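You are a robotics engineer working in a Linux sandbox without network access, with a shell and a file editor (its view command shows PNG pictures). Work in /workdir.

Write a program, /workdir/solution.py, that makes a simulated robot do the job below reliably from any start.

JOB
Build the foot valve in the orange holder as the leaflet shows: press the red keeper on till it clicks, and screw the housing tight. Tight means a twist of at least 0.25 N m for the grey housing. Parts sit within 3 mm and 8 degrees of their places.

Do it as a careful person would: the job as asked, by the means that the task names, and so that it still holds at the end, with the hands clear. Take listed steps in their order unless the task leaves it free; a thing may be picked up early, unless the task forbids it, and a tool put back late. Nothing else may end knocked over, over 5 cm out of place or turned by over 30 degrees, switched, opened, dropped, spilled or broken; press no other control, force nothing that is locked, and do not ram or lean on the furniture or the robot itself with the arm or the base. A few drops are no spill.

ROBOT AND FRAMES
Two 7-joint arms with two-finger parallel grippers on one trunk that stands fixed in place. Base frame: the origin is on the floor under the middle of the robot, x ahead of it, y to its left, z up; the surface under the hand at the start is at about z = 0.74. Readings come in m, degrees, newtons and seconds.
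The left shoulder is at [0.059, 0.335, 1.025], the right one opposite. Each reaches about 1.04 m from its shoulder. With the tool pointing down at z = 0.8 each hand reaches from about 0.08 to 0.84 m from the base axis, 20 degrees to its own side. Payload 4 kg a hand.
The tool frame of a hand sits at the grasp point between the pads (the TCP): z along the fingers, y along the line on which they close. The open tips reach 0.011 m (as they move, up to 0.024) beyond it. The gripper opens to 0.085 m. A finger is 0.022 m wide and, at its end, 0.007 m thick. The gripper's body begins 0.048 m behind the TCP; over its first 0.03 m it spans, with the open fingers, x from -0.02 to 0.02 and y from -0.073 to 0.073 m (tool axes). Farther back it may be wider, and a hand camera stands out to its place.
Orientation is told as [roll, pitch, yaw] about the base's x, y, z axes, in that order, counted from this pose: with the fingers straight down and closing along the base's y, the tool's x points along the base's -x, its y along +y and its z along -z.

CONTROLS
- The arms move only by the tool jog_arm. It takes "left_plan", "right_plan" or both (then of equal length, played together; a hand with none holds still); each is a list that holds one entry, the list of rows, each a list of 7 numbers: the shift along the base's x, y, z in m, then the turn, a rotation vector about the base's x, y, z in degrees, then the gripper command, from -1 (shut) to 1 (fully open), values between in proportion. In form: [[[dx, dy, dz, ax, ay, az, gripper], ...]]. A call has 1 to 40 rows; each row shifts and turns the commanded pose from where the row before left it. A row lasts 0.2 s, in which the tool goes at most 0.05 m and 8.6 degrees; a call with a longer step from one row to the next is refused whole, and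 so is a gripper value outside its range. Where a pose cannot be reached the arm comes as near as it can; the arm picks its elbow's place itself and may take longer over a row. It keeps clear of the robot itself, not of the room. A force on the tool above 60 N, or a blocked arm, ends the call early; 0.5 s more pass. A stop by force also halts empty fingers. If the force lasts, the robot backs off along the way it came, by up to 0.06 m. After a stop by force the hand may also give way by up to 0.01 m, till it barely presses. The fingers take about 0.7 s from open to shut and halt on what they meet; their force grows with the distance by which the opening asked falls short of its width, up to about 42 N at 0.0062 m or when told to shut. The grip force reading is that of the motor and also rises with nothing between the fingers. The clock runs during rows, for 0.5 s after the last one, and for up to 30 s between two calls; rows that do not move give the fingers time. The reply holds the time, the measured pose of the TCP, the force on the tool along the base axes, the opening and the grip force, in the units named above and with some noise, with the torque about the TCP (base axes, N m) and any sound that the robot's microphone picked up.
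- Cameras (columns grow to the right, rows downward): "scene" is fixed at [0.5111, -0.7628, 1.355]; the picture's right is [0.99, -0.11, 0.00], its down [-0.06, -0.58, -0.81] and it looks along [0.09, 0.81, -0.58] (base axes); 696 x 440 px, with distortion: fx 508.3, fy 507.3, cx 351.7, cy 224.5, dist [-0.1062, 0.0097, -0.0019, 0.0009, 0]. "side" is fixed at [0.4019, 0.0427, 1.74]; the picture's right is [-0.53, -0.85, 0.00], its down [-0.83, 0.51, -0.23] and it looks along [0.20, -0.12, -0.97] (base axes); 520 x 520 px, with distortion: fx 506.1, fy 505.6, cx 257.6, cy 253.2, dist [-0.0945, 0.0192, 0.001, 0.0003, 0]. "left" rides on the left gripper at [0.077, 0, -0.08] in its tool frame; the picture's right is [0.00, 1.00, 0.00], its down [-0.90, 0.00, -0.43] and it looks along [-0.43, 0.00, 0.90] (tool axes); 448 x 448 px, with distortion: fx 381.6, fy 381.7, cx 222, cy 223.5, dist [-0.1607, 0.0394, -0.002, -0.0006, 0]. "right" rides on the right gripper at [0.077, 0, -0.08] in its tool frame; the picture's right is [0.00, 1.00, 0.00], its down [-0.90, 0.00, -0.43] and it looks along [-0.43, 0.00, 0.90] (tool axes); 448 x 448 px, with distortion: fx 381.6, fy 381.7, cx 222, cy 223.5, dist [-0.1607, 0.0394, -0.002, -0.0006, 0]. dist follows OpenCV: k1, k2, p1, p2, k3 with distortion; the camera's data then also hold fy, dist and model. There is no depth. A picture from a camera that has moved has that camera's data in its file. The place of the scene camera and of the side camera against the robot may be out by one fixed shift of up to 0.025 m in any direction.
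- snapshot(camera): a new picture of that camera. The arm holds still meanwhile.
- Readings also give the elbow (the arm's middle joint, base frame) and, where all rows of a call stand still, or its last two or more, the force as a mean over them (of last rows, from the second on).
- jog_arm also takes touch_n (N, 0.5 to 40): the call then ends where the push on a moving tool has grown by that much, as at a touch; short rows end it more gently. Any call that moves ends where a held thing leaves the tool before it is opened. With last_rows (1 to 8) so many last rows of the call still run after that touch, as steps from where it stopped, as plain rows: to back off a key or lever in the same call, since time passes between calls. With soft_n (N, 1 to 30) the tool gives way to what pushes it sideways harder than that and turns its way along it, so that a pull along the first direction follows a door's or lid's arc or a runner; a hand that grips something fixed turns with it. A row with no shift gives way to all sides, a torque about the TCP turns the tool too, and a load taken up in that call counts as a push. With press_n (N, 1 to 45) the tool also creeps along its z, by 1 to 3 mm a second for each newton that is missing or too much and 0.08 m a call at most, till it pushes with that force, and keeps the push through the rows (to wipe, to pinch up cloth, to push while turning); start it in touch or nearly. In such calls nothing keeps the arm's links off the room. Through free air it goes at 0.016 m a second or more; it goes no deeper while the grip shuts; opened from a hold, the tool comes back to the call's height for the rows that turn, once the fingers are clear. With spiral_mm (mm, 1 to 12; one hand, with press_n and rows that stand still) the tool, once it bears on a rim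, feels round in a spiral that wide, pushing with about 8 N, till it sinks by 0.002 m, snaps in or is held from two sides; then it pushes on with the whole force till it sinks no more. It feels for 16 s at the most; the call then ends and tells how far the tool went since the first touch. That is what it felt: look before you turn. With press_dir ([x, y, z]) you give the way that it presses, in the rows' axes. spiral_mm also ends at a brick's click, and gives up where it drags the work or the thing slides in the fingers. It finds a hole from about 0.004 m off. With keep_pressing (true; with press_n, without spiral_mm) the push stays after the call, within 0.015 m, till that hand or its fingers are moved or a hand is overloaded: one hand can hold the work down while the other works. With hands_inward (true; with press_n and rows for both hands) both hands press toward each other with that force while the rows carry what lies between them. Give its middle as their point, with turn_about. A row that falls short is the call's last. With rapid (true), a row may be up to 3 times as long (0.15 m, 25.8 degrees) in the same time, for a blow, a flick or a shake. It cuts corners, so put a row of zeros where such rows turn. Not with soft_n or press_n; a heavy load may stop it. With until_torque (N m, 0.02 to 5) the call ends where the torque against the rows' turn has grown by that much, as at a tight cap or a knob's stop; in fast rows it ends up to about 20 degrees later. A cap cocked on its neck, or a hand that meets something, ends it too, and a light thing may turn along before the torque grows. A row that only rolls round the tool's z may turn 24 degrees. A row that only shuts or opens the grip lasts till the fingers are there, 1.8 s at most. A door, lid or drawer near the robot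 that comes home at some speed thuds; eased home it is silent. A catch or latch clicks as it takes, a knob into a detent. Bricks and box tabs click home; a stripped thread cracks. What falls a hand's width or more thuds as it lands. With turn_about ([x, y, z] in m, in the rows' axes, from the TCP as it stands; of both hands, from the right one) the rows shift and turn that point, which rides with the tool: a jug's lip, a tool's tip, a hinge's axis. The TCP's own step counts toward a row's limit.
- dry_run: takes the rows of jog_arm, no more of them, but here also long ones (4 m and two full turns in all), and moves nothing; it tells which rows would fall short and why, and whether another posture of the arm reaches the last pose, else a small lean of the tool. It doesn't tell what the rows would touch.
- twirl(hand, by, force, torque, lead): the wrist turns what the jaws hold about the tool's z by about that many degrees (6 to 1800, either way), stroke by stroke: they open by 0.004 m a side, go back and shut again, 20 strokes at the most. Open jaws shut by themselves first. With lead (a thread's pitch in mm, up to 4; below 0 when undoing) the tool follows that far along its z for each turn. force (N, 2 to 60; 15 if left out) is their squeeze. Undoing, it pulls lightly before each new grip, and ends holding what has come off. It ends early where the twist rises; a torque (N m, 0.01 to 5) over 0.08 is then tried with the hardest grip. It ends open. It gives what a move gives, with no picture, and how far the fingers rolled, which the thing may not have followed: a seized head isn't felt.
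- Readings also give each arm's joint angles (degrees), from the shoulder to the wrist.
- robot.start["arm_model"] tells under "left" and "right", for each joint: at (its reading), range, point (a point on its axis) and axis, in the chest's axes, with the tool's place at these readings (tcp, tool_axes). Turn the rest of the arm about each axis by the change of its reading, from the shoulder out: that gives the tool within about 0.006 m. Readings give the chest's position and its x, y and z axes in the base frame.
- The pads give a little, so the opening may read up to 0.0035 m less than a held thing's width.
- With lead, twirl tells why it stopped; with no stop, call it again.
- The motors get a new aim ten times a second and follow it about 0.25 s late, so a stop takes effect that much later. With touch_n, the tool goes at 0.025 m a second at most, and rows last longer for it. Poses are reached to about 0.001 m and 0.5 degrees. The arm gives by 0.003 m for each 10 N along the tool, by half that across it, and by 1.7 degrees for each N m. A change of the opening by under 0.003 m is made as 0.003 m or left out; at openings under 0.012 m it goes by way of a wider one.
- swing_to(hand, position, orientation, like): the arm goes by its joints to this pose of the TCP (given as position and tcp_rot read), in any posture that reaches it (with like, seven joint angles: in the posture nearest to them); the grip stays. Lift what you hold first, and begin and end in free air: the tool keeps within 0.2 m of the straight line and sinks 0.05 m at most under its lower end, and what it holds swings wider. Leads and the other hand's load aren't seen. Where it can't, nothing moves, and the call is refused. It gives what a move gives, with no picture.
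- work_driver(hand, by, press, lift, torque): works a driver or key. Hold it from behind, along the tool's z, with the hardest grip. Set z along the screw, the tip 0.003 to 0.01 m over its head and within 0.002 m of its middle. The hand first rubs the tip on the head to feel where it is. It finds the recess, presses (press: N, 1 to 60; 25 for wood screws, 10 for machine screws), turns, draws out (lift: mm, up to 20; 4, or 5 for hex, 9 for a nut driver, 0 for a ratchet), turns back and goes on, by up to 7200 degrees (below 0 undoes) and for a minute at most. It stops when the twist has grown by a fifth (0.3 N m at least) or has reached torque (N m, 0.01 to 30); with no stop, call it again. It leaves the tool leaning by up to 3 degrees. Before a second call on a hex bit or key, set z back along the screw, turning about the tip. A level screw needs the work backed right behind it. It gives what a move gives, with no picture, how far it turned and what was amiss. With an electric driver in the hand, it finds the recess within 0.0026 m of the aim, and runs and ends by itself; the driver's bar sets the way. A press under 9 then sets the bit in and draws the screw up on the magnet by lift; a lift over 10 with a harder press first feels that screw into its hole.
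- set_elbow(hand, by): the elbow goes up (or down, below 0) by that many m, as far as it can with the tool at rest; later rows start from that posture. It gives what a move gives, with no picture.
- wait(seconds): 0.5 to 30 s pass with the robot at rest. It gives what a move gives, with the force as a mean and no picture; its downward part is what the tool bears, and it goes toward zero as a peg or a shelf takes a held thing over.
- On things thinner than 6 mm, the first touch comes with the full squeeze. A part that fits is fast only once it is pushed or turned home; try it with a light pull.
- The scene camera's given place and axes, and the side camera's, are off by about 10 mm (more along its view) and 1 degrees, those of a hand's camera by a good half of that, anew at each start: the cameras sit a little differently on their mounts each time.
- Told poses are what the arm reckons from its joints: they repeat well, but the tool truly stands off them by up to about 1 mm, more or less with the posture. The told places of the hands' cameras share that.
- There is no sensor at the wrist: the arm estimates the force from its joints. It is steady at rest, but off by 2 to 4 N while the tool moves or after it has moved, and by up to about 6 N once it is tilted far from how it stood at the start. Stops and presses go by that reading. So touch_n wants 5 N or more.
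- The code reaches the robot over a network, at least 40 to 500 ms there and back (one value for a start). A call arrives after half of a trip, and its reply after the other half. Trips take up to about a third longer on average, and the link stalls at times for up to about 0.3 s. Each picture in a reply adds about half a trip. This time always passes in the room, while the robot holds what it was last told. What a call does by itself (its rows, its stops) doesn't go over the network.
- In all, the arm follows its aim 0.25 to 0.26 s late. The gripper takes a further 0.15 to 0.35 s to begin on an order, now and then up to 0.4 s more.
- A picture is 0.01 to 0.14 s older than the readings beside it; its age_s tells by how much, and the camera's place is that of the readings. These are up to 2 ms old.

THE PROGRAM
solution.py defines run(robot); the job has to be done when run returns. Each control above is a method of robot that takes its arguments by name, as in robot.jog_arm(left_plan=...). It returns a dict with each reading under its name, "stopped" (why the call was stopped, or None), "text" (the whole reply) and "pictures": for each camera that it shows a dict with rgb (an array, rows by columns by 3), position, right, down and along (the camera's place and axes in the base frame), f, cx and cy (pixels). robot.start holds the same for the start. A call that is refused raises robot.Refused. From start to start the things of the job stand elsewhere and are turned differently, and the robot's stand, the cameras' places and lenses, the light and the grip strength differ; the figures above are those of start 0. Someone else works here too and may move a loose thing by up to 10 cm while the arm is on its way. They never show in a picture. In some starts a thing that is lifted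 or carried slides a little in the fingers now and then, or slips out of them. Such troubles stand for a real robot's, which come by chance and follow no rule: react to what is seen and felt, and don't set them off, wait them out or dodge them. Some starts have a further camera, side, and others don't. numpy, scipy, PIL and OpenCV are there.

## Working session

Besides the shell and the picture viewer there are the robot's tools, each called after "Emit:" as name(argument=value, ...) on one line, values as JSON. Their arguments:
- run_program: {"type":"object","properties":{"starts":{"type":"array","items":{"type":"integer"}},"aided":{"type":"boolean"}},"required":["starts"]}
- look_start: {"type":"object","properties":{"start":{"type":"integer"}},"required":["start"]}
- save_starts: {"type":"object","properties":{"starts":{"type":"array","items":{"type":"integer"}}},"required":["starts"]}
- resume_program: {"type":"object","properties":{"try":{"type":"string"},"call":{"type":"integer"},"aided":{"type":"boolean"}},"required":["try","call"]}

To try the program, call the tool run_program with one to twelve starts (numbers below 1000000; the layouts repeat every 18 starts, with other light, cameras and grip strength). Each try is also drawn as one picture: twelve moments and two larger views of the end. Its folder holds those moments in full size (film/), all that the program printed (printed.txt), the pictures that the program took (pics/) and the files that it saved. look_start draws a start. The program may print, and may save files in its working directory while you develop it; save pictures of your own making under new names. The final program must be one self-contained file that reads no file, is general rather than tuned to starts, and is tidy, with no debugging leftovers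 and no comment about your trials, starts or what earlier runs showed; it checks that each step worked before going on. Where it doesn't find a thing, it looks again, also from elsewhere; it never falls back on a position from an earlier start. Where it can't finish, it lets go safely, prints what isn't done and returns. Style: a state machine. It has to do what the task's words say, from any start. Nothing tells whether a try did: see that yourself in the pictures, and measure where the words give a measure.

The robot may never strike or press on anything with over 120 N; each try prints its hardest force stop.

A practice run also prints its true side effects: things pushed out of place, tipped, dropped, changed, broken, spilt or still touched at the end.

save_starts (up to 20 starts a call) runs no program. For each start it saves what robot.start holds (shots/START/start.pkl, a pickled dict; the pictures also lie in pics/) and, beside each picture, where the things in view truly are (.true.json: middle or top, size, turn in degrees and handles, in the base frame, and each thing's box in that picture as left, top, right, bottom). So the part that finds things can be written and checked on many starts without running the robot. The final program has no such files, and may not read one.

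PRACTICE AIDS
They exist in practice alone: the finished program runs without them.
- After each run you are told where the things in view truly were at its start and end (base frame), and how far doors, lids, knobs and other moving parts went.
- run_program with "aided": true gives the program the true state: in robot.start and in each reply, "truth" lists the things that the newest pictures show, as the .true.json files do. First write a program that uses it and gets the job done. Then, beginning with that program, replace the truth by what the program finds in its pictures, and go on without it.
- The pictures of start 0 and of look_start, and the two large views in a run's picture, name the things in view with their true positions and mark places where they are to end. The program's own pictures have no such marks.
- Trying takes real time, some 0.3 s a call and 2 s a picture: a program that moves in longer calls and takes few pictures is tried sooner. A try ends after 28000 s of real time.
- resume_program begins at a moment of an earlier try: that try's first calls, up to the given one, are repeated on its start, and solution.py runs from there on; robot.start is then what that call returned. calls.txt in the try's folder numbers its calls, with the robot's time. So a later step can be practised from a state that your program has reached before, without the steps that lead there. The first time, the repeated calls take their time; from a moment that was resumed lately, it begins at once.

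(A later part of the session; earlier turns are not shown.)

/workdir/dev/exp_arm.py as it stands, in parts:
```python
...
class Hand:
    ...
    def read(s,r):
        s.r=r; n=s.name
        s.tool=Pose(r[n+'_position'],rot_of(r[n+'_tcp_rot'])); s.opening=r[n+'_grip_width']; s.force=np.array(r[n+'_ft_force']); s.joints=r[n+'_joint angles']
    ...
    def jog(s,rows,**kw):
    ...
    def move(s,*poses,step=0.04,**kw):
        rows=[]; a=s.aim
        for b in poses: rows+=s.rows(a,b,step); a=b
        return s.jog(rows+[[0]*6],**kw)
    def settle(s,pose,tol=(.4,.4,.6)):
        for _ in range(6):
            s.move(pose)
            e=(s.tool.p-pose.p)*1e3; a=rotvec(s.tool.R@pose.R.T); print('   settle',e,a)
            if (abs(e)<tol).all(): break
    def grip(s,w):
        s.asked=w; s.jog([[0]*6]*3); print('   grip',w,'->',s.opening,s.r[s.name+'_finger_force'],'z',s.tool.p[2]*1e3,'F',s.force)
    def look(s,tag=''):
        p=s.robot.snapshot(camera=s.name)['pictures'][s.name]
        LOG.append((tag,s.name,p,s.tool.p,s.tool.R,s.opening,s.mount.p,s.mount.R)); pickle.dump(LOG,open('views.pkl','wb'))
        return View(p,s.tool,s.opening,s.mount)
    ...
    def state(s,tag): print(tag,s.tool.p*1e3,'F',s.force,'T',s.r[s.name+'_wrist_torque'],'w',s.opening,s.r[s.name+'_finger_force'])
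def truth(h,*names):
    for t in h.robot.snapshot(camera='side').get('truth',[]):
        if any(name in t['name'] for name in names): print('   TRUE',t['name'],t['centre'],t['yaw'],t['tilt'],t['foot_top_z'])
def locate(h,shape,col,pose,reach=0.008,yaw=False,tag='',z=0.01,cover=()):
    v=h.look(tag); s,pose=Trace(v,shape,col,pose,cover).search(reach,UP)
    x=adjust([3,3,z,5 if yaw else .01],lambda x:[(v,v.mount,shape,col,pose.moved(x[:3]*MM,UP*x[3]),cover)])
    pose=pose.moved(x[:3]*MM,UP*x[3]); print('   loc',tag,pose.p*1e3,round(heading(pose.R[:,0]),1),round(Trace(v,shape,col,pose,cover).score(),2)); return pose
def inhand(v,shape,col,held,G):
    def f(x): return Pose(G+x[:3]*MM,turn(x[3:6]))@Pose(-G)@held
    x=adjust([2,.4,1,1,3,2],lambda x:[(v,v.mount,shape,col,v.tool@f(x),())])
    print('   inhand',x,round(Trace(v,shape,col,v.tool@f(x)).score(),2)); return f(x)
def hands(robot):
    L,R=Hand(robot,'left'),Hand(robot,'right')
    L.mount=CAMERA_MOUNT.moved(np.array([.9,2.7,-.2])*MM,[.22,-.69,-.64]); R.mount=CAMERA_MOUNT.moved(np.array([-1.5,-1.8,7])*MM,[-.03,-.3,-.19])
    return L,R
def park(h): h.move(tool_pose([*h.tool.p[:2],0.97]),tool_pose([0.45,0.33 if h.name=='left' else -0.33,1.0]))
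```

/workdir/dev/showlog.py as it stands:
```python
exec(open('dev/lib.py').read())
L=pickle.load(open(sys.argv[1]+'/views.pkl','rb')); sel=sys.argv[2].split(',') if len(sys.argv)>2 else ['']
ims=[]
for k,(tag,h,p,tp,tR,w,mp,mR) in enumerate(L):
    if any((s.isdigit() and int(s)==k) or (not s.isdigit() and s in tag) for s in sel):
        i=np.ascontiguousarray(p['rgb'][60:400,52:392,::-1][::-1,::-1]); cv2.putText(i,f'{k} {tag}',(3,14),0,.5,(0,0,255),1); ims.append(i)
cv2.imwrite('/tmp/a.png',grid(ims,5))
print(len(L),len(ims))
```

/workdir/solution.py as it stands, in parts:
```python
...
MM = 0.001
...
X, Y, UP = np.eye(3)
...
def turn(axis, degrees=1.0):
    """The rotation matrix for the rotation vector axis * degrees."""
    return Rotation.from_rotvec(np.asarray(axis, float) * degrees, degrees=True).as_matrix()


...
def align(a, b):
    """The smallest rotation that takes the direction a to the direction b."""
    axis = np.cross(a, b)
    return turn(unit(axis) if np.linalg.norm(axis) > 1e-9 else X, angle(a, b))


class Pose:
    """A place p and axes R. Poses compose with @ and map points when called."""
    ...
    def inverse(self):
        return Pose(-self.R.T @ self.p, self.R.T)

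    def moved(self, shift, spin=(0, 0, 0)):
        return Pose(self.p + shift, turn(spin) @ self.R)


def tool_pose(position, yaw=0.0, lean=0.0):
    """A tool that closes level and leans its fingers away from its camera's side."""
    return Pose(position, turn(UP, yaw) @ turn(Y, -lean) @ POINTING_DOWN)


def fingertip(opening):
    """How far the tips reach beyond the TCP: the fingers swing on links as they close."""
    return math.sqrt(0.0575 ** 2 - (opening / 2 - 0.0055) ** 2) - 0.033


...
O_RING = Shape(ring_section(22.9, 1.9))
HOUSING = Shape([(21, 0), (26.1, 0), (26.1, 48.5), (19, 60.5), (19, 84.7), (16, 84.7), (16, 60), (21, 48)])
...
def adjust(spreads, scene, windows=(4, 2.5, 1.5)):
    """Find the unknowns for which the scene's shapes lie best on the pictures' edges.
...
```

Emit:
run_program(starts=[0,1,2,4], aided=true)

```text
start 0: the program ran to its end; ended at 274 s after 168 calls; force stops 0; side effects: none; picture: runs/016_start0/film.png
truly, at the start (base frame, m): blue strainer middle [0.503, -0.02, 0.769], turned 80.0 degrees; stemmed seat middle [0.798, -0.114, 0.764], turned 73.0 degrees; rubber disc middle [0.592, 0.197, 0.761], turned -88.0 degrees; brass flange middle [0.718, 0.003, 0.764], turned -89.0 degrees; steel spring middle [0.613, -0.216, 0.747], turned -152.0 degrees; black o-ring middle [0.59, 0.271, 0.761], turned -88.0 degrees; red keeper middle [0.719, -0.107, 0.764], turned -89.0 degrees; grey housing middle [0.758, -0.338, 0.766], turned 47.0 degrees; short bobbin strip middle [0.591, 0.234, 0.751], turned -88.0 degrees; long bobbin strip middle [0.719, -0.052, 0.751], turned -89.0 degrees
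truly, at the end (base frame, m): blue strainer middle [0.503, -0.02, 0.769], turned 80.0 degrees; stemmed seat middle [0.798, -0.114, 0.764], turned 73.0 degrees; rubber disc middle [0.593, 0.192, 0.761], turned -88.0 degrees; brass flange middle [0.718, 0.003, 0.764], turned -89.0 degrees; steel spring middle [0.613, -0.216, 0.747], turned -152.0 degrees; black o-ring middle [0.592, 0.267, 0.761], turned -85.0 degrees; red keeper middle [0.719, -0.107, 0.764], turned -89.0 degrees; grey housing middle [0.758, -0.338, 0.766], turned 47.0 degrees; short bobbin strip middle [0.592, 0.23, 0.751], turned -88.0 degrees; long bobbin strip middle [0.719, -0.052, 0.751], turned -89.0 degrees
d 0 w0 0.0481 -0.40:1.9 -0.30:0.4 | w 0.0481 f 0.2 slid 0.0 t0 | w 0.0481 f 0.3 slid -0.4 t0 | w 0.0481 f 0.1 slid 0.0 t0
d 15 w0 0.0497 -0.40:0.1 -0.50:0.0 -0.60:2.7 -0.50:0.6 | w 0.0497 f 1.3 slid -0.3 t0 | w 0.0497 f 0.6 slid -0.4 t0 | w 0.0497 f 0.8 slid -0.4 t0
d 4 w0 0.0489 -0.40:0.2 -0.50:2.1 -0.40:0.6 | w 0.0489 f 0.6 slid -0.1 t0 | w 0.0489 f 0.4 slid 0.0 t0 | w 0.0489 f 1.1 slid -0.2 t0
d 8 w0 0.0491 -0.40:2.4 -0.30:0.6 | w 0.0491 f 0.8 slid -0.1 t0 | w 0.0491 f 0.7 slid 0.2 t0 | w 0.0491 f 0.5 slid -0.1 t0
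d 12 w0 0.0497 -0.40:0.0 -0.50:0.0 -0.60:2.9 -0.50:0.0 -0.60:0.2 -0.70:2.8 -0.60:0.7 | w 0.0497 f 1.4 slid 0.7 t0 | w 0.0497 f 0.4 slid 0.3 t0 | w 0.0497 f 0.5 slid 0.5 t0
d 2 w0 0.0483 -0.40:2.2 -0.30:0.1 -0.40:0.3 | w 0.0483 f 0.1 slid 0.2 t0 | w 0.0483 f 0.2 slid -0.1 t0 | w 0.0483 f 0.2 slid 0.2 t0
d 15 w0 0.0497 -0.40:0.1 -0.50:0.1 -0.60:3.1 -0.50:0.4 | w 0.0497 f 0.8 slid 0.4 t8 | w 0.0497 f 0.8 slid 0.2 t8 | w 0.0497 f 0.6 slid 0.5 t8
d 6 w0 0.0491 -0.40:2.0 -0.30:0.6 | w 0.0491 f 0.2 slid -0.4 t0 | w 0.0491 f 0.3 slid 0.1 t0 | w 0.0491 f 0.7 slid -0.4 t0

start 1: the program ran to its end; ended at 213 s after 132 calls; force stops 0; side effects: none; picture: runs/016_start1/film.png
truly, at the start (base frame, m): blue strainer middle [0.39, -0.079, 0.769], turned 180.0 degrees; stemmed seat middle [0.686, -0.154, 0.764], turned -43.0 degrees; rubber disc middle [0.549, 0.13, 0.761], turned -76.0 degrees; brass flange middle [0.608, -0.124, 0.764], turned -106.0 degrees; steel spring middle [0.457, -0.271, 0.747], turned 78.0 degrees; black o-ring middle [0.532, 0.203, 0.761], turned -76.0 degrees; red keeper middle [0.578, -0.23, 0.764], turned -106.0 degrees; grey housing middle [0.41, -0.375, 0.766], turned -41.0 degrees; short bobbin strip middle [0.541, 0.166, 0.751], turned -76.0 degrees; long bobbin strip middle [0.593, -0.177, 0.751], turned -106.0 degrees
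truly, at the end (base frame, m): blue strainer middle [0.39, -0.079, 0.769], turned 180.0 degrees; stemmed seat middle [0.686, -0.154, 0.764], turned -43.0 degrees; rubber disc middle [0.549, 0.129, 0.761], turned -76.0 degrees; brass flange middle [0.608, -0.124, 0.764], turned -106.0 degrees; steel spring middle [0.457, -0.271, 0.747], turned 78.0 degrees; black o-ring middle [0.533, 0.202, 0.761], turned -73.0 degrees; red keeper middle [0.578, -0.23, 0.764], turned -106.0 degrees; grey housing middle [0.41, -0.375, 0.766], turned -41.0 degrees; short bobbin strip middle [0.54, 0.166, 0.751], turned -76.0 degrees; long bobbin strip middle [0.593, -0.177, 0.751], turned -106.0 degrees; foot valve leaflet middle [0.83, -0.041, 0.873], turned -92.0 degrees; clipboard middle [0.828, 0.48, 0.749], turned -84.0 degrees
d 0 w0 0.048 -0.40:0.4 | w 0.048 f 0.8 slid -0.3 t0 | w 0.048 f 0.6 slid -0.2 t0 | w 0.048 f 0.5 slid -0.5 t0
d 15 w0 0.0496 -0.40:1.0 | w 0.0496 f 0.7 slid 2.0 t0 | w 0.0496 f 0.9 slid 2.1 t0 | w 0.0496 f 0.5 slid 1.8 t0
d 4 w0 0.0488 -0.40:0.6 | w 0.0488 f 0.2 slid 0.9 t0 | w 0.0488 f 0.4 slid 4.7 t1 | w 0.0488 f 0.7 slid 4.4 t1
d 8 w0 0.0496 -0.40:0.9 | w 0.0492 f 0.2 slid 1.0 t0 | w 0.0492 f 0.9 slid 1.4 t0 | w 0.0492 f 0.8 slid 1.3 t0
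d 12 w0 0.0496 -0.40:0.7 | w 0.0496 f 0.6 slid 2.1 t0 | w 0.0496 f 0.7 slid 2.2 t0 | w 0.0492 f 0.5 slid 2.1 t0
d 2 w0 0.0484 -0.40:0.4 | w 0.0484 f 0.0 slid -0.2 t0 | w 0.0484 f 0.4 slid 0.1 t0 | w 0.0484 f 0.8 slid -0.4 t0
d 15 w0 0.0496 -0.40:1.2 -0.30:0.4 | w 0.0496 f 0.5 slid -0.1 t0 | w 0.0496 f 0.1 slid -0.2 t0 | w 0.0496 f 0.7 slid -0.4 t0
d 6 w0 0.0492 -0.40:0.4 | w 0.0492 f 0.7 slid 2.2 t0 | w 0.0492 f 0.5 slid 1.9 t0 | w 0.0492 f 0.2 slid 1.9 t0

start 2: the program ran to its end; ended at 233 s after 146 calls; force stops 0; side effects: none; picture: runs/016_start2/film.png
truly, at the start (base frame, m): blue strainer middle [0.667, 0.15, 0.769], turned 146.0 degrees; stemmed seat middle [0.346, -0.003, 0.764], turned -121.0 degrees; rubber disc middle [0.493, 0.186, 0.761], turned -108.0 degrees; brass flange middle [0.634, -0.049, 0.764], turned -64.0 degrees; steel spring middle [0.545, -0.06, 0.747], turned -175.0 degrees; black o-ring middle [0.517, 0.257, 0.761], turned -108.0 degrees; red keeper middle [0.683, -0.148, 0.764], turned -64.0 degrees; grey housing middle [0.491, -0.212, 0.766], turned 118.0 degrees; short bobbin strip middle [0.505, 0.222, 0.751], turned -108.0 degrees; long bobbin strip middle [0.659, -0.099, 0.751], turned -64.0 degrees
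truly, at the end (base frame, m): blue strainer middle [0.667, 0.15, 0.769], turned 146.0 degrees; stemmed seat middle [0.346, -0.003, 0.764], turned -121.0 degrees; rubber disc middle [0.494, 0.189, 0.761], turned -108.0 degrees; brass flange middle [0.634, -0.049, 0.764], turned -64.0 degrees; steel spring middle [0.545, -0.06, 0.747], turned -175.0 degrees; black o-ring middle [0.516, 0.26, 0.761], turned -104.0 degrees; red keeper middle [0.683, -0.148, 0.764], turned -64.0 degrees; grey housing middle [0.491, -0.212, 0.766], turned 118.0 degrees; short bobbin strip middle [0.505, 0.225, 0.751], turned -108.0 degrees; long bobbin strip middle [0.659, -0.099, 0.751], turned -64.0 degrees; foot valve leaflet middle [0.871, 0.01, 0.873], turned -100.0 degrees
d 0 w0 0.048 -0.40:0.4 | w 0.048 f 0.3 slid -0.2 t0 | w 0.048 f 0.2 slid -0.1 t0 | w 0.048 f 0.5 slid -0.4 t0
d 15 w0 0.0497 -0.40:1.3 -0.30:0.4 | w 0.0497 f 0.2 slid 0.1 t0 | w 0.0497 f 0.1 slid 0.2 t0 | w 0.0497 f 0.7 slid -0.1 t0
d 4 w0 0.0487 -0.40:0.2 -0.50:0.5 | w 0.0487 f 0.5 slid 0.3 t0 | w 0.0487 f 0.5 slid 0.0 t0 | w 0.0487 f 0.1 slid -0.1 t0
d 8 w0 0.0497 -0.40:0.1 -0.50:0.1 -0.60:1.1 -0.50:0.4 | w 0.0497 f 0.7 slid 0.0 t0 | w 0.0497 f 0.2 slid -0.2 t0 | w 0.0497 f 0.0 slid 0.0 t0
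d 12 w0 0.0497 -0.40:1.7 -0.30:0.1 -0.40:0.0 -0.50:0.2 -0.60:2.1 -0.50:0.4 | w 0.0497 f 0.3 slid -0.2 t0 | w 0.0497 f 0.5 slid -0.1 t0 | w 0.0497 f 0.1 slid 0.0 t0
d 2 w0 0.0485 -0.40:0.4 | w 0.048 f 0.0 slid 4.0 t0
d 15 w0 0.0497 -0.40:1.1 -0.30:0.1 -0.40:0.1 -0.50:0.0 -0.60:1.5 -0.50:0.4 | w 0.0497 f 0.3 slid -0.1 t0 | w 0.0497 f 0.2 slid -0.7 t0 | w 0.0497 f 0.3 slid -0.5 t0
d 6 w0 0.0492 -0.40:1.0 | w 0.0487 f 0.1 slid 6.7 t0

start 4: the program ran to its end; ended at 323 s after 200 calls; force stops 0; side effects: none; picture: runs/016_start4/film.png
truly, at the start (base frame, m): blue strainer middle [0.732, -0.026, 0.769], turned -24.0 degrees; stemmed seat middle [0.573, -0.444, 0.764], turned -112.0 degrees; rubber disc middle [0.646, 0.075, 0.761], turned -80.0 degrees; brass flange middle [0.673, -0.202, 0.764], turned -96.0 degrees; steel spring middle [0.568, 0.091, 0.747], turned 66.0 degrees; black o-ring middle [0.633, 0.149, 0.761], turned -80.0 degrees; red keeper middle [0.662, -0.312, 0.764], turned -96.0 degrees; grey housing middle [0.398, -0.164, 0.766], turned 64.0 degrees; short bobbin strip middle [0.64, 0.112, 0.751], turned -80.0 degrees; long bobbin strip middle [0.667, -0.257, 0.751], turned -96.0 degrees; foot valve leaflet middle [0.932, 0.059, 0.873], turned -106.0 degrees
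truly, at the end (base frame, m): blue strainer middle [0.732, -0.026, 0.769], turned -24.0 degrees; stemmed seat middle [0.573, -0.444, 0.764], turned -112.0 degrees; rubber disc middle [0.646, 0.075, 0.761], turned -80.0 degrees; brass flange middle [0.673, -0.202, 0.764], turned -96.0 degrees; steel spring middle [0.568, 0.091, 0.747], turned 66.0 degrees; black o-ring middle [0.633, 0.15, 0.761], turned -76.0 degrees; red keeper middle [0.662, -0.312, 0.764], turned -96.0 degrees; grey housing middle [0.398, -0.164, 0.766], turned 64.0 degrees; short bobbin strip middle [0.64, 0.112, 0.751], turned -80.0 degrees; foot valve leaflet middle [0.932, 0.059, 0.873], turned -106.0 degrees; long bobbin strip middle [0.667, -0.257, 0.751], turned -96.0 degrees
d 0 w0 0.048 -0.40:0.7 | w 0.048 f 0.9 slid 0.1 t0 | w 0.048 f 0.6 slid 0.1 t0 | w 0.048 f 0.7 slid -0.1 t0
d 15 w0 0.0497 -0.40:0.0 -0.50:0.2 -0.60:2.7 -0.50:0.2 -0.60:0.1 -0.70:3.7 -0.60:0.6 | w 0.0499 f 0.9 slid 0.4 t0 | w 0.0499 f 0.9 slid 0.5 t0 | w 0.0497 f 0.6 slid 0.5 t0
d 4 w0 0.0487 -0.40:2.3 -0.30:0.5 | w 0.0487 f 0.1 slid 0.0 t0 | w 0.0487 f 0.5 slid 0.1 t0 | w 0.0487 f 0.3 slid 0.1 t0
d 8 w0 0.0497 -0.40:0.1 -0.50:0.1 -0.60:0.1 -0.70:1.9 -0.60:0.5 | w 0.0497 f 0.4 slid 0.1 t0 | w 0.0497 f 0.9 slid -0.1 t0 | w 0.0497 f 0.1 slid -0.1 t0
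d 12 w0 0.0497 -0.40:0.1 -0.50:0.0 -0.60:1.5 -0.50:0.7 | w 0.0497 f 0.8 slid 0.1 t0 | w 0.0497 f 0.5 slid -0.3 t0 | w 0.0497 f 0.2 slid -0.4 t0
d 2 w0 0.0485 -0.40:0.1 -0.50:1.4 -0.40:1.1 -0.30:0.2 -0.40:0.0 -0.50:0.0 -0.60:0.1 -0.70:2.9 -0.60:0.5 | w 0.0485 f 0.8 slid 0.0 t0 | w 0.0485 f 0.6 slid 0.1 t0 | w 0.0485 f 0.5 slid -0.1 t0
d 15 w0 0.0497 -0.40:0.1 -0.50:0.2 -0.60:2.8 -0.50:0.7 | w 0.0497 f 0.2 slid -0.1 t0 | w 0.0497 f 0.1 slid -0.1 t0 | w 0.0497 f 0.7 slid -0.2 t0
d 6 w0 0.0492 -0.40:0.0 -0.50:0.0 -0.60:2.1 -0.50:0.1 -0.60:0.2 -0.70:0.1 -0.80:3.1 -0.70:0.2 -0.80:0.0 -0.90:3.5 -0.80:0.4 | w 0.0487 f 0.5 slid -0.3 t0 | w 0.0487 f 0.9 slid -0.2 t0 | w 0.0487 f 0.6 slid 0.1 t0
```

```bash
cd /workdir; cat > dev/e7.py <<'E'
def still(L,w): L.asked=w; L.jog([[0]*6]*4); return L.r[L.name+'_finger_force']
def path(a,b,n):
    return [tool_pose(a[0]+(np.array(b[0])-a[0])*t,a[1]+(b[1]-a[1])*t,a[2]+(b[2]-a[2])*t) for t in np.linspace(0,1,n+1)[1:]]
def run(robot):
    L,R=hands(robot); S=Pose([.5677,.05,.75]); L.asked=.056; P=Pose([.6975,.2875,.759])
    L.move(tool_pose([*P.p[:2],.95]),tool_pose([*P.p[:2],.80]))
    g=tool_pose([*P.p[:2],.771]); L.move(g); still(L,.046); w0=L.opening; ask=w0-.0004
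    for k in range(14):
        still(L,w0+.004); f=still(L,ask); print(ask,f)
        if .3<=f<=.9: break
        ask+=.0001 if f>.9 else -.0001
    held=L.tool.inverse()@P; held.p[:2]=0; G=held(UP*.002)
    L.move(L.aim.moved(UP*.012),step=.004); held=inhand(L.look('ring up'),O_RING,'black',held,G)
    L.move(tool_pose([*P.p[:2],.90]),tool_pose([*S.p[:2],.90]),tool_pose([*S.p[:2],.875]),step=.012)
    held=inhand(L.look('ring hover'),O_RING,'black',held,G); truth(L,'o-ring'); print((L.tool@held).p*1e3)
    L.settle(tool_pose([*S.p[:2],.826])); L.look('ring low'); truth(L,'o-ring')
    for k in range(4):
        L.move(L.aim.moved(-UP*.003),step=.002,touch_n=6); L.state('down'); truth(L,'o-ring')
        if L.r['stopped']: break
    L.look('ring down'); L.grip(.058); truth(L,'o-ring'); L.move(L.aim.moved(UP*.06)); L.look('ring left'); truth(L,'o-ring'); park(L)
    # housing
    u=turn(UP,-173)@X; C=np.array([.442,-.075,.7657]); Hs=Pose(C-u*.0424,align(UP,u))
    R.asked=.07; spot=Hs(UP*.072); g=tool_pose(spot,7,30); g=g.moved(-g.axis*.008)
    R.move(tool_pose([.42,-.075,.95],7,30),g.moved(-g.axis*.06)); v=R.look('housing lying')
    x=adjust([3,3,1,4],lambda x:[(v,v.mount,HOUSING,'grey',Hs.moved(x[:3]*MM,UP*x[3]),())]); print('housing',x)
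    R.settle(g); R.look('at housing'); R.grip(0); held=R.tool.inverse()@Hs
    R.move(R.aim.moved(UP*.03),step=.01); R.move(R.aim.moved(UP*.15)); truth(R,'housing')
    a=(R.aim.p,7,30); b=(np.array([.50,-.2,.95]),-180,0); c=(np.array([.50,-.2,.92]),-180,-60)
    R.move(*path(a,b,26),*path(b,c,8)); R.state('righted'); print(R.joints,(R.tool@held).p,(R.tool@held).axis); truth(R,'housing'); R.look('righted')
    R.move(R.aim.moved(UP*(.745-(R.tool@held).p[2]))); R.move(R.aim.moved(-UP*.008),step=.002,touch_n=6); R.state('stood'); truth(R,'housing')
    R.grip(.06); R.move(R.aim.moved(-R.aim.axis*.06)); R.look('stands'); truth(R,'housing')
    R.move(R.aim.moved(UP*.1)); R.move(*path((R.aim.p,-180,-60),(np.array([.50,-.2,.95]),-180,0),8),*path((np.array([.50,-.2,.95]),-180,0),(np.array([.50,-.2,.9]),0,0),24)); R.look('top')
E
cat dev/p[0-3]*.py dev/exp_arm.py dev/e7.py > solution.py
```

```text
(no output)
```

Emit:
resume_program(try="008_start3", call=175, aided=true)

```text
start 3: the program ran to its end; ended at 292 s after 61 calls; force stops 0; side effects: none; picture: runs/017_start3/film.png
truly, at the start (base frame, m): blue strainer middle [0.586, 0.196, 0.769], turned -28.0 degrees; stemmed seat middle [0.503, -0.214, 0.764], turned 127.0 degrees; rubber disc middle [0.694, 0.212, 0.761], turned -93.0 degrees; brass flange middle [0.65, -0.085, 0.764], turned -127.0 degrees; steel spring middle [0.615, -0.278, 0.747], turned 53.0 degrees; black o-ring middle [0.698, 0.287, 0.761], turned -93.0 degrees; red keeper middle [0.584, -0.173, 0.764], turned -127.0 degrees; grey housing middle [0.442, -0.075, 0.766], turned -173.0 degrees; long bobbin strip middle [0.617, -0.129, 0.751], turned -127.0 degrees; short bobbin strip middle [0.696, 0.25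, 0.751], turned -93.0 degrees; foot valve leaflet middle [0.86, 0.003, 0.873], turned -92.0 degrees
truly, at the end (base frame, m): blue strainer middle [0.568, 0.05, 0.779], turned -30.0 degrees; stemmed seat middle [0.568, 0.05, 0.826], turned 123.0 degrees; rubber disc middle [0.569, 0.05, 0.816], turned -95.0 degrees; brass flange middle [0.569, 0.05, 0.824], turned -127.0 degrees; steel spring middle [0.568, 0.05, 0.836], turned 52.0 degrees; black o-ring middle [0.568, 0.05, 0.798], turned -92.0 degrees; red keeper middle [0.568, 0.05, 0.85], turned -126.0 degrees; grey housing middle [0.479, -0.26, 0.767], turned 154.0 degrees; long bobbin strip middle [0.616, -0.129, 0.751], turned -127.0 degrees; short bobbin strip middle [0.696, 0.25, 0.751], turned -93.0 degrees; foot valve leaflet middle [0.86, 0.003, 0.873], turned -92.0 degrees
0.048400000000000006 1.3
0.04850000000000001 0.1
0.048400000000000006 0.8
   inhand [ 1.12  0.34  0.66  0.1  -0.11 -0.02] 0.99
   inhand [ 0.03  0.04 -0.12 -0.1  -0.08 -0.  ] 0.8
   TRUE black o-ring [0.568, 0.05, 0.865] -92.0 0 [0.863, 0.867]
[567.83  50.96 862.86]
   settle [ 0.9 -0.2  0.1] [-0.1  0.1  0.1]
   settle [ 1.  -0.1  0.3] [-0.1  0.1  0.1]
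   settle [ 1.  -0.1  0.2] [-0.1  0.1  0.1]
   settle [ 1.  -0.1  0.2] [-0.1  0.1  0.1]
   settle [ 0.5 -0.3  0.2] [ 0.1 -0.1 -0.2]
   settle [ 0.4 -0.3 -0.1] [ 0.1 -0.1 -0.2]
   TRUE black o-ring [0.568, 0.05, 0.816] -93.0 0 [0.814, 0.818]
down [568.   49.8 822.2] F [ 0.  -1.3 -1.5] T [0.04, -0.04, -0.03] w 0.0485 0.2
   TRUE black o-ring [0.568, 0.05, 0.812] -93.0 0 [0.81, 0.814]
down [568.   50.  819.8] F [-0.3  1.8 -1.1] T [-0.37, -0.32, 0.1] w 0.0485 0.2
   TRUE black o-ring [0.568, 0.05, 0.81] -93.0 0 [0.808, 0.812]
down [568.   49.9 817. ] F [-2.5 -0.2 -0.1] T [-0.15, -0.65, 0.14] w 0.0485 0.0
   TRUE black o-ring [0.568, 0.05, 0.807] -93.0 0 [0.805, 0.809]
down [568.6  50.1 815.4] F [-0.2  1.2  2.2] T [-0.11, -0.12, 0.05] w 0.0491 1.8
   TRUE black o-ring [0.568, 0.05, 0.798] -92.0 0 [0.796, 0.799]
   grip 0.058 -> 0.058 0.0 z 814.1 F [-0.6  1.4 -1.7]
   TRUE black o-ring [0.568, 0.05, 0.798] -92.0 0 [0.796, 0.799]
   TRUE black o-ring [0.568, 0.05, 0.798] -92.0 0 [0.796, 0.799]
housing [ 0.71  0.06 -2.31  0.17]
   settle [ 0.55 -0.31 -0.53] [-0.16 -0.12 -0.  ]
   settle [ 0.45 -0.31 -0.13] [-0.06 -0.21  0.05]
   settle [ 0.45 -0.31 -0.23] [-0.15 -0.22 -0.  ]
   settle [ 0.35 -0.31  0.57] [0.25 0.13 0.05]
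   grip 0 -> 0.0444 32.8 z 773.2 F [ 1.9  2.3 -0.8]
   TRUE grey housing [0.441, -0.074, 0.945] -59.0 90 [0.92, 0.971]
righted [ 500.3 -200.6  921.9] F [1.9 3.  2.4] T [-0.52, 0.81, -0.55] w 0.0444 32.7
[-13.7, 62.3, -83.9, 145.0, 120.6, 102.0, -132.6] [ 0.5  -0.2   0.85] [0.07 0.   1.  ]
   TRUE grey housing [0.506, -0.2, 0.89] -180.0 4 [0.846, 0.934]
stood [ 502.7 -199.3  903.3] F [ 2.2 -0.3 -0.6] T [0.01, 0.42, -0.17] w 0.0444 32.8
   TRUE grey housing [0.508, -0.199, 0.871] 180.0 4 [0.827, 0.915]
   grip 0.06 -> 0.0604 0.0 z 903.3 F [ 2.3 -0.3 -0.1]
   TRUE grey housing [0.479, -0.26, 0.767] 154.0 90 [0.732, 0.801]
```

```bash
cd /workdir; python3 dev/showlog.py runs/017_start3; cat runs/017_start3/printed.txt | head -30
```

```text
10 10
0.048400000000000006 1.3
0.04850000000000001 0.1
0.048400000000000006 0.8
   inhand [ 1.12  0.34  0.66  0.1  -0.11 -0.02] 0.99
   inhand [ 0.03  0.04 -0.12 -0.1  -0.08 -0.  ] 0.8
   TRUE black o-ring [0.568, 0.05, 0.865] -92.0 0 [0.863, 0.867]
[567.83  50.96 862.86]
   settle [ 0.9 -0.2  0.1] [-0.1  0.1  0.1]
   settle [ 1.  -0.1  0.3] [-0.1  0.1  0.1]
   settle [ 1.  -0.1  0.2] [-0.1  0.1  0.1]
   settle [ 1.  -0.1  0.2] [-0.1  0.1  0.1]
   settle [ 0.5 -0.3  0.2] [ 0.1 -0.1 -0.2]
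   settle [ 0.4 -0.3 -0.1] [ 0.1 -0.1 -0.2]
   TRUE black o-ring [0.568, 0.05, 0.816] -93.0 0 [0.814, 0.818]
down [568.   49.8 822.2] F [ 0.  -1.3 -1.5] T [0.04, -0.04, -0.03] w 0.0485 0.2
   TRUE black o-ring [0.568, 0.05, 0.812] -93.0 0 [0.81, 0.814]
down [568.   50.  819.8] F [-0.3  1.8 -1.1] T [-0.37, -0.32, 0.1] w 0.0485 0.2
   TRUE black o-ring [0.568, 0.05, 0.81] -93.0 0 [0.808, 0.812]
down [568.   49.9 817. ] F [-2.5 -0.2 -0.1] T [-0.15, -0.65, 0.14] w 0.0485 0.0
   TRUE black o-ring [0.568, 0.05, 0.807] -93.0 0 [0.805, 0.809]
down [568.6  50.1 815.4] F [-0.2  1.2  2.2] T [-0.11, -0.12, 0.05] w 0.0491 1.8
   TRUE black o-ring [0.568, 0.05, 0.798] -92.0 0 [0.796, 0.799]
   grip 0.058 -> 0.058 0.0 z 814.1 F [-0.6  1.4 -1.7]
   TRUE black o-ring [0.568, 0.05, 0.798] -92.0 0 [0.796, 0.799]
   TRUE black o-ring [0.568, 0.05, 0.798] -92.0 0 [0.796, 0.799]
housing [ 0.71  0.06 -2.31  0.17]
   settle [ 0.55 -0.31 -0.53] [-0.16 -0.12 -0.  ]
   settle [ 0.45 -0.31 -0.13] [-0.06 -0.21  0.05]
   settle [ 0.45 -0.31 -0.23] [-0.15 -0.22 -0.  ]
   settle [ 0.35 -0.31  0.57] [0.25 0.13 0.05]
```

View /tmp/a.png

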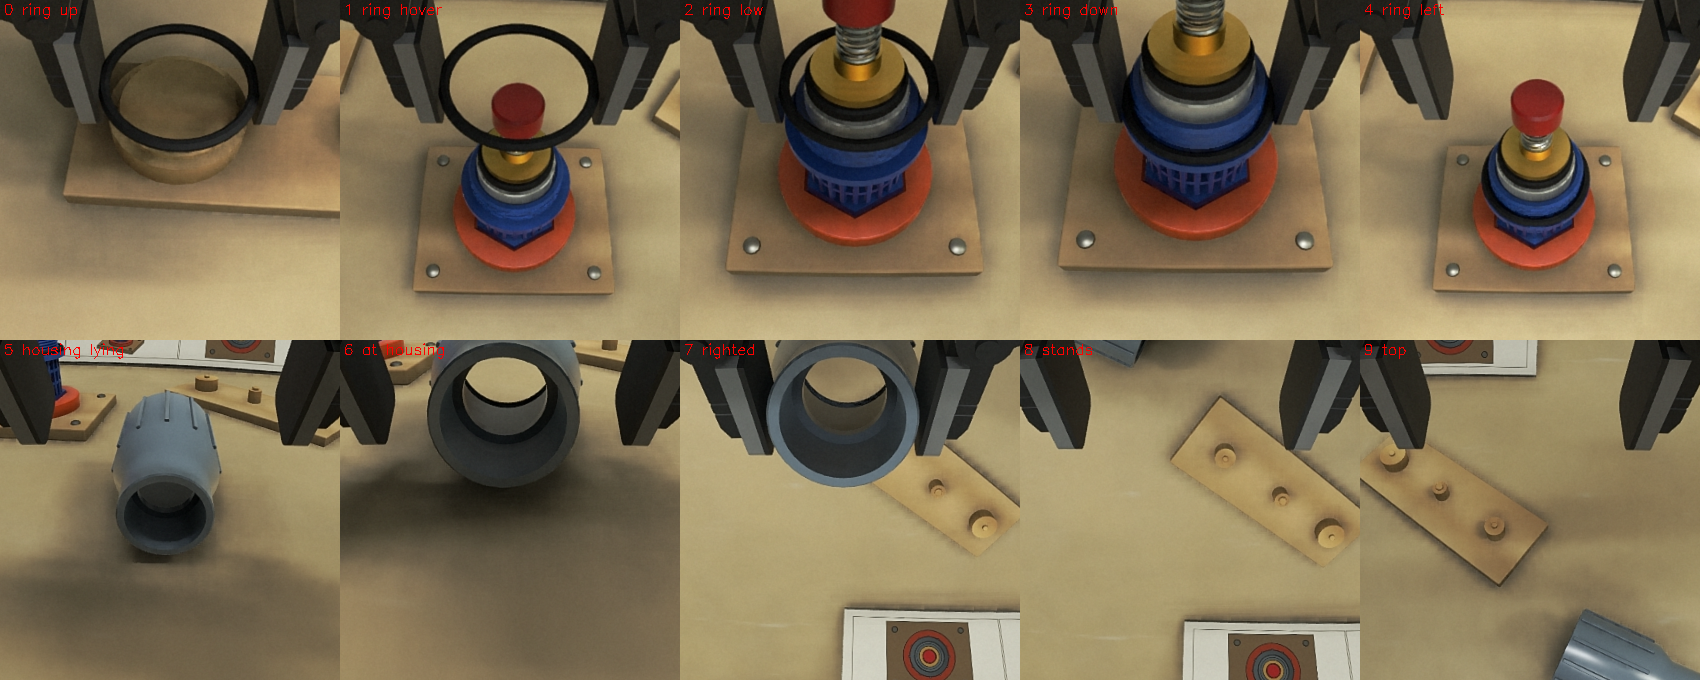

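```bash
cd /workdir; python3 - <<'E'
import pickle,json
s=pickle.load(open('shots/3/start.pkl','rb'))
for h in ('left','right'):
    m=s['arm_model'][h]; print(h, {k:v for k,v in m.items() if k!='joints'} if isinstance(m,dict) else m)
    for j in m.get('joints',[]): print('  ',j)
E
sed -n 200,216p runs/017_start3/calls.txt; ls runs/017_start3/pics
```

```text
left {'at': [-4.71, 16.72, -38.65, 85.81, 10.47, 81.15, 145.58], 'range': [[-175.0, 175.0], [-126.0, 126.0], [-175.0, 175.0], [2.0, 145.0], [-175.0, 175.0], [-117.0, 117.0], [-175.0, 175.0]], 'point': [[0.06, 0.33, -0.1284], [0.0596, 0.3354, 0.0], [0.1194, 0.3467, 0.2015], [0.1763, 0.3464, 0.4041], [0.3429, 0.2248, 0.3732], [0.4291, 0.1656, 0.3568], [0.429, 0.1654, 0.1894]], 'axis': [[0.0, 0.0, -1.0], [-0.0821, 0.9966, 0.0], [0.2867, 0.0236, 0.9577], [0.5321, 0.8274, -0.1797], [0.8155, -0.5579, -0.154], [0.5646, 0.8254, -0.0001], [-0.0002, 0.0, -1.0]], 'slides': [False, False, False, False, False, False, False], 'tcp': [0.429, 0.1654, 0.0473], 'tool_axes': [[-1.0, -0.0008, 0.0002], [-0.0008, 1.0, 0.0], [-0.0002, 0.0, -1.0]]}
right {'at': [-27.4, 42.44, -62.74, 78.46, 37.31, 81.12, 145.53], 'range': [[-175.0, 175.0], [-126.0, 126.0], [-175.0, 175.0], [2.0, 145.0], [-175.0, 175.0], [-117.0, 117.0], [-175.0, 175.0]], 'point': [[0.06, -0.33, -0.1284], [0.0575, -0.3348, 0.0], [0.1806, -0.4058, 0.1553], [0.3043, -0.4666, 0.3144], [0.4717, -0.3456, 0.2858], [0.5579, -0.2863, 0.2694], [0.5576, -0.286, 0.102]], 'axis': [[0.0, 0.0, 1.0], [0.4602, 0.8878, 0.0], [-0.5991, 0.3105, -0.738], [-0.3717, 0.7085, 0.5998], [-0.8147, -0.5587, 0.1551], [-0.5654, 0.8248, 0.0014], [0.0015, -0.0007, 1.0]], 'slides': [False, False, False, False, False, False, False], 'tcp': [0.5574, -0.2859, -0.0401], 'tool_axes': [[-1.0, 0.0006, 0.0015],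 [0.0006, 1.0, 0.0007], [-0.0015, 0.0007, -1.0]]}
200 245.0 s jog_arm
201 245.1 s snapshot
202 246.3 s jog_arm
203 246.3 s snapshot
204 247.6 s jog_arm
205 247.6 s snapshot
206 247.7 s snapshot
207 249.3 s jog_arm
208 249.4 s snapshot
209 250.6 s jog_arm
210 250.7 s snapshot
211 250.8 s snapshot
212 253.8 s jog_arm
213 257.0 s jog_arm
214 257.1 s snapshot
215 258.3 s jog_arm
216 259.3 s jog_arm
219_left.json
219_left.png
222_left.json
222_left.png
223_side.json
223_side.png
230_left.json
230_left.png
231_side.json
231_side.png
233_side.json
233_side.png
235_side.json
235_side.png
237_side.json
237_side.png
239_side.json
239_side.png
240_left.json
240_left.png
243_side.json
243_side.png
245_left.json
245_left.png
246_side.json
246_side.png
249_right.json
249_right.png
254_right.json
254_right.png
259_side.json
259_side.png
262_side.json
262_side.png
263_right.json
263_right.png
266_side.json
266_side.png
269_right.json
269_right.png
270_side.json
270_side.png
273_right.json
273_right.png
```

```bash
cd /workdir; cat > dev/e8.py <<'E'
def path(a,b,n):
    return [tool_pose(a[0]+(np.array(b[0])-a[0])*t,a[1]+(b[1]-a[1])*t,a[2]+(b[2]-a[2])*t) for t in np.linspace(0,1,n+1)[1:]]
def show(R,tag): print(tag,{k:v for k,v in R.r.items() if not k.startswith(('left','chest')) and k not in('pictures','truth','text')})
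def run(robot):
    L,R=hands(robot); S=Pose([.5677,.05,.75])
    u=turn(UP,-173)@X; C=np.array([.442,-.075,.7657]); Hs=Pose(C-u*.0424,align(UP,u))
    R.asked=.075; spot=Hs(UP*.034); g=tool_pose(spot,7,28); g=g.moved(-g.axis*.008)
    R.move(tool_pose([.42,-.075,.95],7,28),g.moved(-g.axis*.06)); v=R.look('housing lying')
    R.settle(g); R.look('at housing'); R.grip(0); held=R.tool.inverse()@Hs
    R.move(R.aim.moved(UP*.03),step=.01); R.move(R.aim.moved(UP*.15)); truth(R,'housing')
    T=np.array([.47,-.27,.9]); a=(R.aim.p,7,28); c=(T,-90,-62)
    R.move(*path(a,c,20)); R.state('righted'); print(R.joints,(R.tool@held).p,(R.tool@held).axis); truth(R,'housing'); v=R.look('righted')
    held=inhand(v,HOUSING,'grey',held,held(UP*.034)); cur=R.tool@held; print(cur.axis)
    goal=Pose([*T[:2],.746],align(cur.axis,UP)@cur.R)@held.inverse()
    R.move(goal); truth(R,'housing'); R.move(R.aim.moved(-UP*.009),step=.002,touch_n=6); R.state('stood'); truth(R,'housing')
    R.grip(.075); R.move(R.aim.moved(-R.aim.axis*.06)); R.look('stands'); truth(R,'housing')
    R.move(R.aim.moved(UP*.1)); R.asked=.06; R.move(*path((R.aim.p,-90,-62),(np.array([*T[:2],.95]),-90,0),12),*path((np.array([*T[:2],.95]),-90,0),(np.array([*T[:2],.88]),0,0),12))
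    P=locate(R,HOUSING,'grey',Pose([*T[:2],.74]),.01,tag='top')
    R.settle(tool_pose([*P.p[:2],.74+.063+fingertip(.038)])); R.look('at neck'); R.grip(0); held=R.tool.inverse()@P; held.p[1]=0
    R.move(R.aim.moved(UP*.02),step=.01); R.move(tool_pose([*P.p[:2],.96])); R.move(tool_pose([*S.p[:2],.96])); v=R.look('hover'); held=inhand(v,HOUSING,'grey',held,held(UP*.074)); truth(R,'housing'); print((R.tool@held).p)
    R.settle(tool_pose([*S.p[:2],.816+.063+fingertip(.038)])); R.look('low'); truth(R,'housing')
    R.move(R.aim.moved(-UP*.02),step=.002,touch_n=6); R.state('touch'); truth(R,'housing'); R.look('touch'); print(R.joints)
    for k in range(3):
        r=robot.twirl(hand='right',by=720,force=25,torque=.4,lead=2.0); R.read(r); print(r['text'][:600]); R.state('twirled'); truth(R,'housing','ring')
    R.aim=R.tool; R.asked=.06; R.move(R.aim.moved(UP*.06)); R.look('done')
E
cat dev/p[0-3]*.py dev/exp_arm.py dev/e8.py > solution.py
```

```text
(no output)
```

Emit:
resume_program(try="017_start3", call=212, aided=true)

```text
start 3: the program ran to its end; ended at 438 s after 59 calls; force stops 0; side effects: none; picture: runs/018_start3/film.png
truly, at the start (base frame, m): blue strainer middle [0.586, 0.196, 0.769], turned -28.0 degrees; stemmed seat middle [0.503, -0.214, 0.764], turned 127.0 degrees; rubber disc middle [0.694, 0.212, 0.761], turned -93.0 degrees; brass flange middle [0.65, -0.085, 0.764], turned -127.0 degrees; steel spring middle [0.615, -0.278, 0.747], turned 53.0 degrees; black o-ring middle [0.698, 0.287, 0.761], turned -93.0 degrees; red keeper middle [0.584, -0.173, 0.764], turned -127.0 degrees; grey housing middle [0.442, -0.075, 0.766], turned -173.0 degrees; long bobbin strip middle [0.617, -0.129, 0.751], turned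 -127.0 degrees; short bobbin strip middle [0.696, 0.25, 0.751], turned -93.0 degrees; foot valve leaflet middle [0.86, 0.003, 0.873], turned -92.0 degrees
truly, at the end (base frame, m): blue strainer middle [0.568, 0.05, 0.779], turned -30.0 degrees; black o-ring middle [0.569, 0.05, 0.798], turned -86.0 degrees; red keeper middle [0.568, 0.05, 0.85], turned -129.0 degrees; grey housing middle [0.568, 0.05, 0.842], turned -100.0 degrees; long bobbin strip middle [0.616, -0.129, 0.751], turned -127.0 degrees; foot valve leaflet middle [0.86, 0.003, 0.873], turned -92.0 degrees; short bobbin strip middle [0.696, 0.25, 0.751], turned -93.0 degrees
e: [-1.07, 0.01, -1.2]
left_wrist_torque: [-0.32, -0.35, 0.05]
left_grip_width: 0.058
left_finger_force: 0.1
left_joint angles: [-25.4, 16.9, -32.8, 98.4, 9.9, 67.5, 170.2]
left_elbow: [0.1639, 0.387, 1.428]
right_position: [0.5659, 0.0499, 0.8895]
right_tcp_rot: [-0.5, -0.5, 179.9]
right_ft_force: [2.9, 3.0, 1.8]
right_mean force: [2.74, 3.07, 1.72]
right_wrist_torque: [-0.35, 0.26, 0.0]
right_grip_width: 0.0568
right_finger_force: 0.1
right_joint angles: [34.8, 52.
twirled [565.9  49.9 889.5] F [2.9 3.  1.8] T [-0.35, 0.26, 0.0] w 0.0568 0.1
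   TRUE steel spring [0.567, 0.049, 0.836] 47.0 0 [0.829, 0.844]
   TRUE black o-ring [0.568, 0.051, 0.798] -88.0 0 [0.796, 0.799]
   TRUE grey housing [0.568, 0.05, 0.846] -89.0 0 [0.803, 0.888]
time: 423.1
left_position: [0.4505, 0.33, 0.9999]
left_tcp_rot: [0.1, -0.1, -0.2]
left_ft_force: [-1.6, 1.2, -0.4]
left_mean force: [-1.66, 1.11, -0.44]
left_wrist_torque: [-0.2, -0.39, 0.02]
left_grip_width: 0.058
left_finger_force: 0.0
left_joint angles: [-25.4, 16.9, -32.8, 98.4, 9.9, 67.5, 170.1]
left_elbow: [0.1639, 0.387, 1.428]
right_position: [0.5685, 0.0487, 0.8859]
right_tcp_rot: [-1.0, -1.1, 179.7]
right_ft_force: [2.1, 1.2, -0.8]
right_mean force: [2.05, 1.28, -0.7]
right_wrist_torque: [-0.04, 0.24, 0.01]
right_grip_width: 0.0571
right_finger_force: 0.0
right_joint angles: [35.2, 5
twirled [568.5  48.7 885.9] F [ 2.1  1.2 -0.8] T [-0.04, 0.24, 0.01] w 0.0571 0.0
   TRUE steel spring [0.567, 0.05, 0.836] 47.0 0 [0.829, 0.844]
   TRUE black o-ring [0.568, 0.05, 0.798] -88.0 0 [0.796, 0.799]
   TRUE grey housing [0.568, 0.05, 0.842] -88.0 0 [0.799, 0.884]
time: 436.6
left_position: [0.4505, 0.33, 0.9999]
left_tcp_rot: [0.1, -0.1, -0.2]
left_ft_force: [-1.6, 1.1, -0.5]
left_mean force: [-1.57, 1.06, -0.48]
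left_wrist_torque: [-0.17, -0.38, 0.04]
left_grip_width: 0.058
left_finger_force: 0.1
left_joint angles: [-25.4, 16.9, -32.8, 98.4, 9.9, 67.5, 170.2]
left_elbow: [0.1639, 0.387, 1.428]
right_position: [0.5681, 0.0488, 0.8861]
right_tcp_rot: [-0.5, -1.4, 165.2]
right_ft_force: [1.8, 0.7, -1.9]
right_mean force: [1.72, 0.74, -1.9]
right_wrist_torque: [-0.07, 0.23, 0.1]
right_grip_width: 0.0564
right_finger_force: 0.0
right_joint angles: [36.6, 5
twirled [568.1  48.8 886.1] F [ 1.8  0.7 -1.9] T [-0.07, 0.23, 0.1] w 0.0564 0.0
   TRUE steel spring [0.567, 0.05, 0.836] 49.0 0 [0.829, 0.844]
   TRUE black o-ring [0.569, 0.05, 0.798] -86.0 0 [0.796, 0.799]
   TRUE grey housing [0.568, 0.05, 0.842] -100.0 0 [0.799, 0.884]
```

```bash
cd /workdir; python3 dev/showlog.py runs/018_start3; cat runs/018_start3/printed.txt | head -40
```

```text
10 10
   settle [ 0.29 -0.57  0.04] [-0.1   0.09  0.15]
   settle [ 0.19 -0.57 -0.16] [-0.1   0.09  0.15]
   settle [ 0.29 -0.57 -0.06] [-0.1   0.09  0.15]
   settle [ 0.29 -0.57 -0.16] [-0.1   0.09  0.15]
   settle [ 0.29 -0.57 -0.16] [-0.1   0.09  0.15]
   settle [ 0.79  0.33 -0.16] [ 0.3  -0.27  0.14]
   grip 0 -> 0.0512 32.8 z 772.5999999999999 F [ 1.1  1.5 -0.4]
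   TRUE grey housing [0.441, -0.074, 0.946] 74.0 90 [0.92, 0.972]
righted [ 471.2 -269.9  900.9] F [3.8 2.9 0.6] T [-0.39, 0.36, 0.42] w 0.0512 33.3
[-60.5, 62.8, -56.9, 102.0, -12.6, 54.4, 114.2] [ 0.47 -0.26  0.86] [ 0. -0.  1.]
   TRUE grey housing [0.472, -0.263, 0.907] -90.0 0 [0.865, 0.95]
   inhand [ 1.55 -0.05  0.09  0.04  0.48  0.26] 0.64
[ 0.01 -0.01  1.  ]
   TRUE grey housing [0.471, -0.271, 0.788] -90.0 1 [0.745, 0.831]
   >> stopped in row 6 (right hand): the force on the tool changed by as much as was asked; the commanded pose now lies on the row's line, as far along as the tool got {}
stood [ 470.7 -277.9  776.7] F [2.3 3.4 2.3] T [-0.39, 0.2, 0.29] w 0.0512 32.5
   TRUE grey housing [0.471, -0.271, 0.783] -90.0 1 [0.74, 0.826]
   grip 0.075 -> 0.0757 0.0 z 776.6999999999999 F [2.4 2.9 2. ]
   TRUE grey housing [0.471, -0.271, 0.782] -89.0 0 [0.74, 0.825]
   loc top [ 470.26 -271.08  740.  ] -0.0 0.76
   settle [-1.06 -0.32  0.41] [0.  0.2 0. ]
   settle [-0.96 -0.52  0.81] [-0.1  0.2  0. ]
   settle [ 0.04 -0.52  0.11] [-0.1  0.2  0. ]
   settle [ 0.04 -0.52  0.21] [-0.1  0.2  0. ]
   settle [ 0.04 -0.52  0.11] [-0.1  0.2  0. ]
   settle [ 0.04 -0.52  0.21] [-0.1  0.2  0. ]
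   grip 0 -> 0.0376 32.4 z 826.0999999999999 F [1.6 0.8 1.2]
   inhand [-0.97  0.21  1.36 -0.19 -0.56 -0.07] 0.72
   TRUE grey housing [0.568, 0.05, 0.916] -89.0 0 [0.874, 0.959]
[0.57 0.05 0.87]
   settle [-0.7   0.    0.61] [-0.1 -0.2 -0. ]
   settle [-0.8   0.3   0.21] [-0.1 -0.2 -0. ]
   settle [-0.8   0.3   0.31] [-0.1 -0.2 -0. ]
   settle [-0.8   0.3   0.31] [-0.1 -0.2 -0. ]
   settle [-0.8   0.3   0.31] [-0.1 -0.2 -0. ]
   settle [0.   0.9  0.01] [-0.1 -0.2 -0. ]
   TRUE grey housing [0.569, 0.051, 0.858] -89.0 0 [0.816, 0.901]
   >> stopped in row 9 (right hand): the force on the tool changed by as much as was asked; the commanded pose now lies on the row's line, as far along as the tool got {}
touch [567.7  50.3 893.5] F [2.4 1.4 0.2] T [-0.18, 0.31, 0.11] w 0.0376 32.1
   TRUE grey housing [0.569, 0.05, 0.85] -89.0 0 [0.807, 0.892]
```

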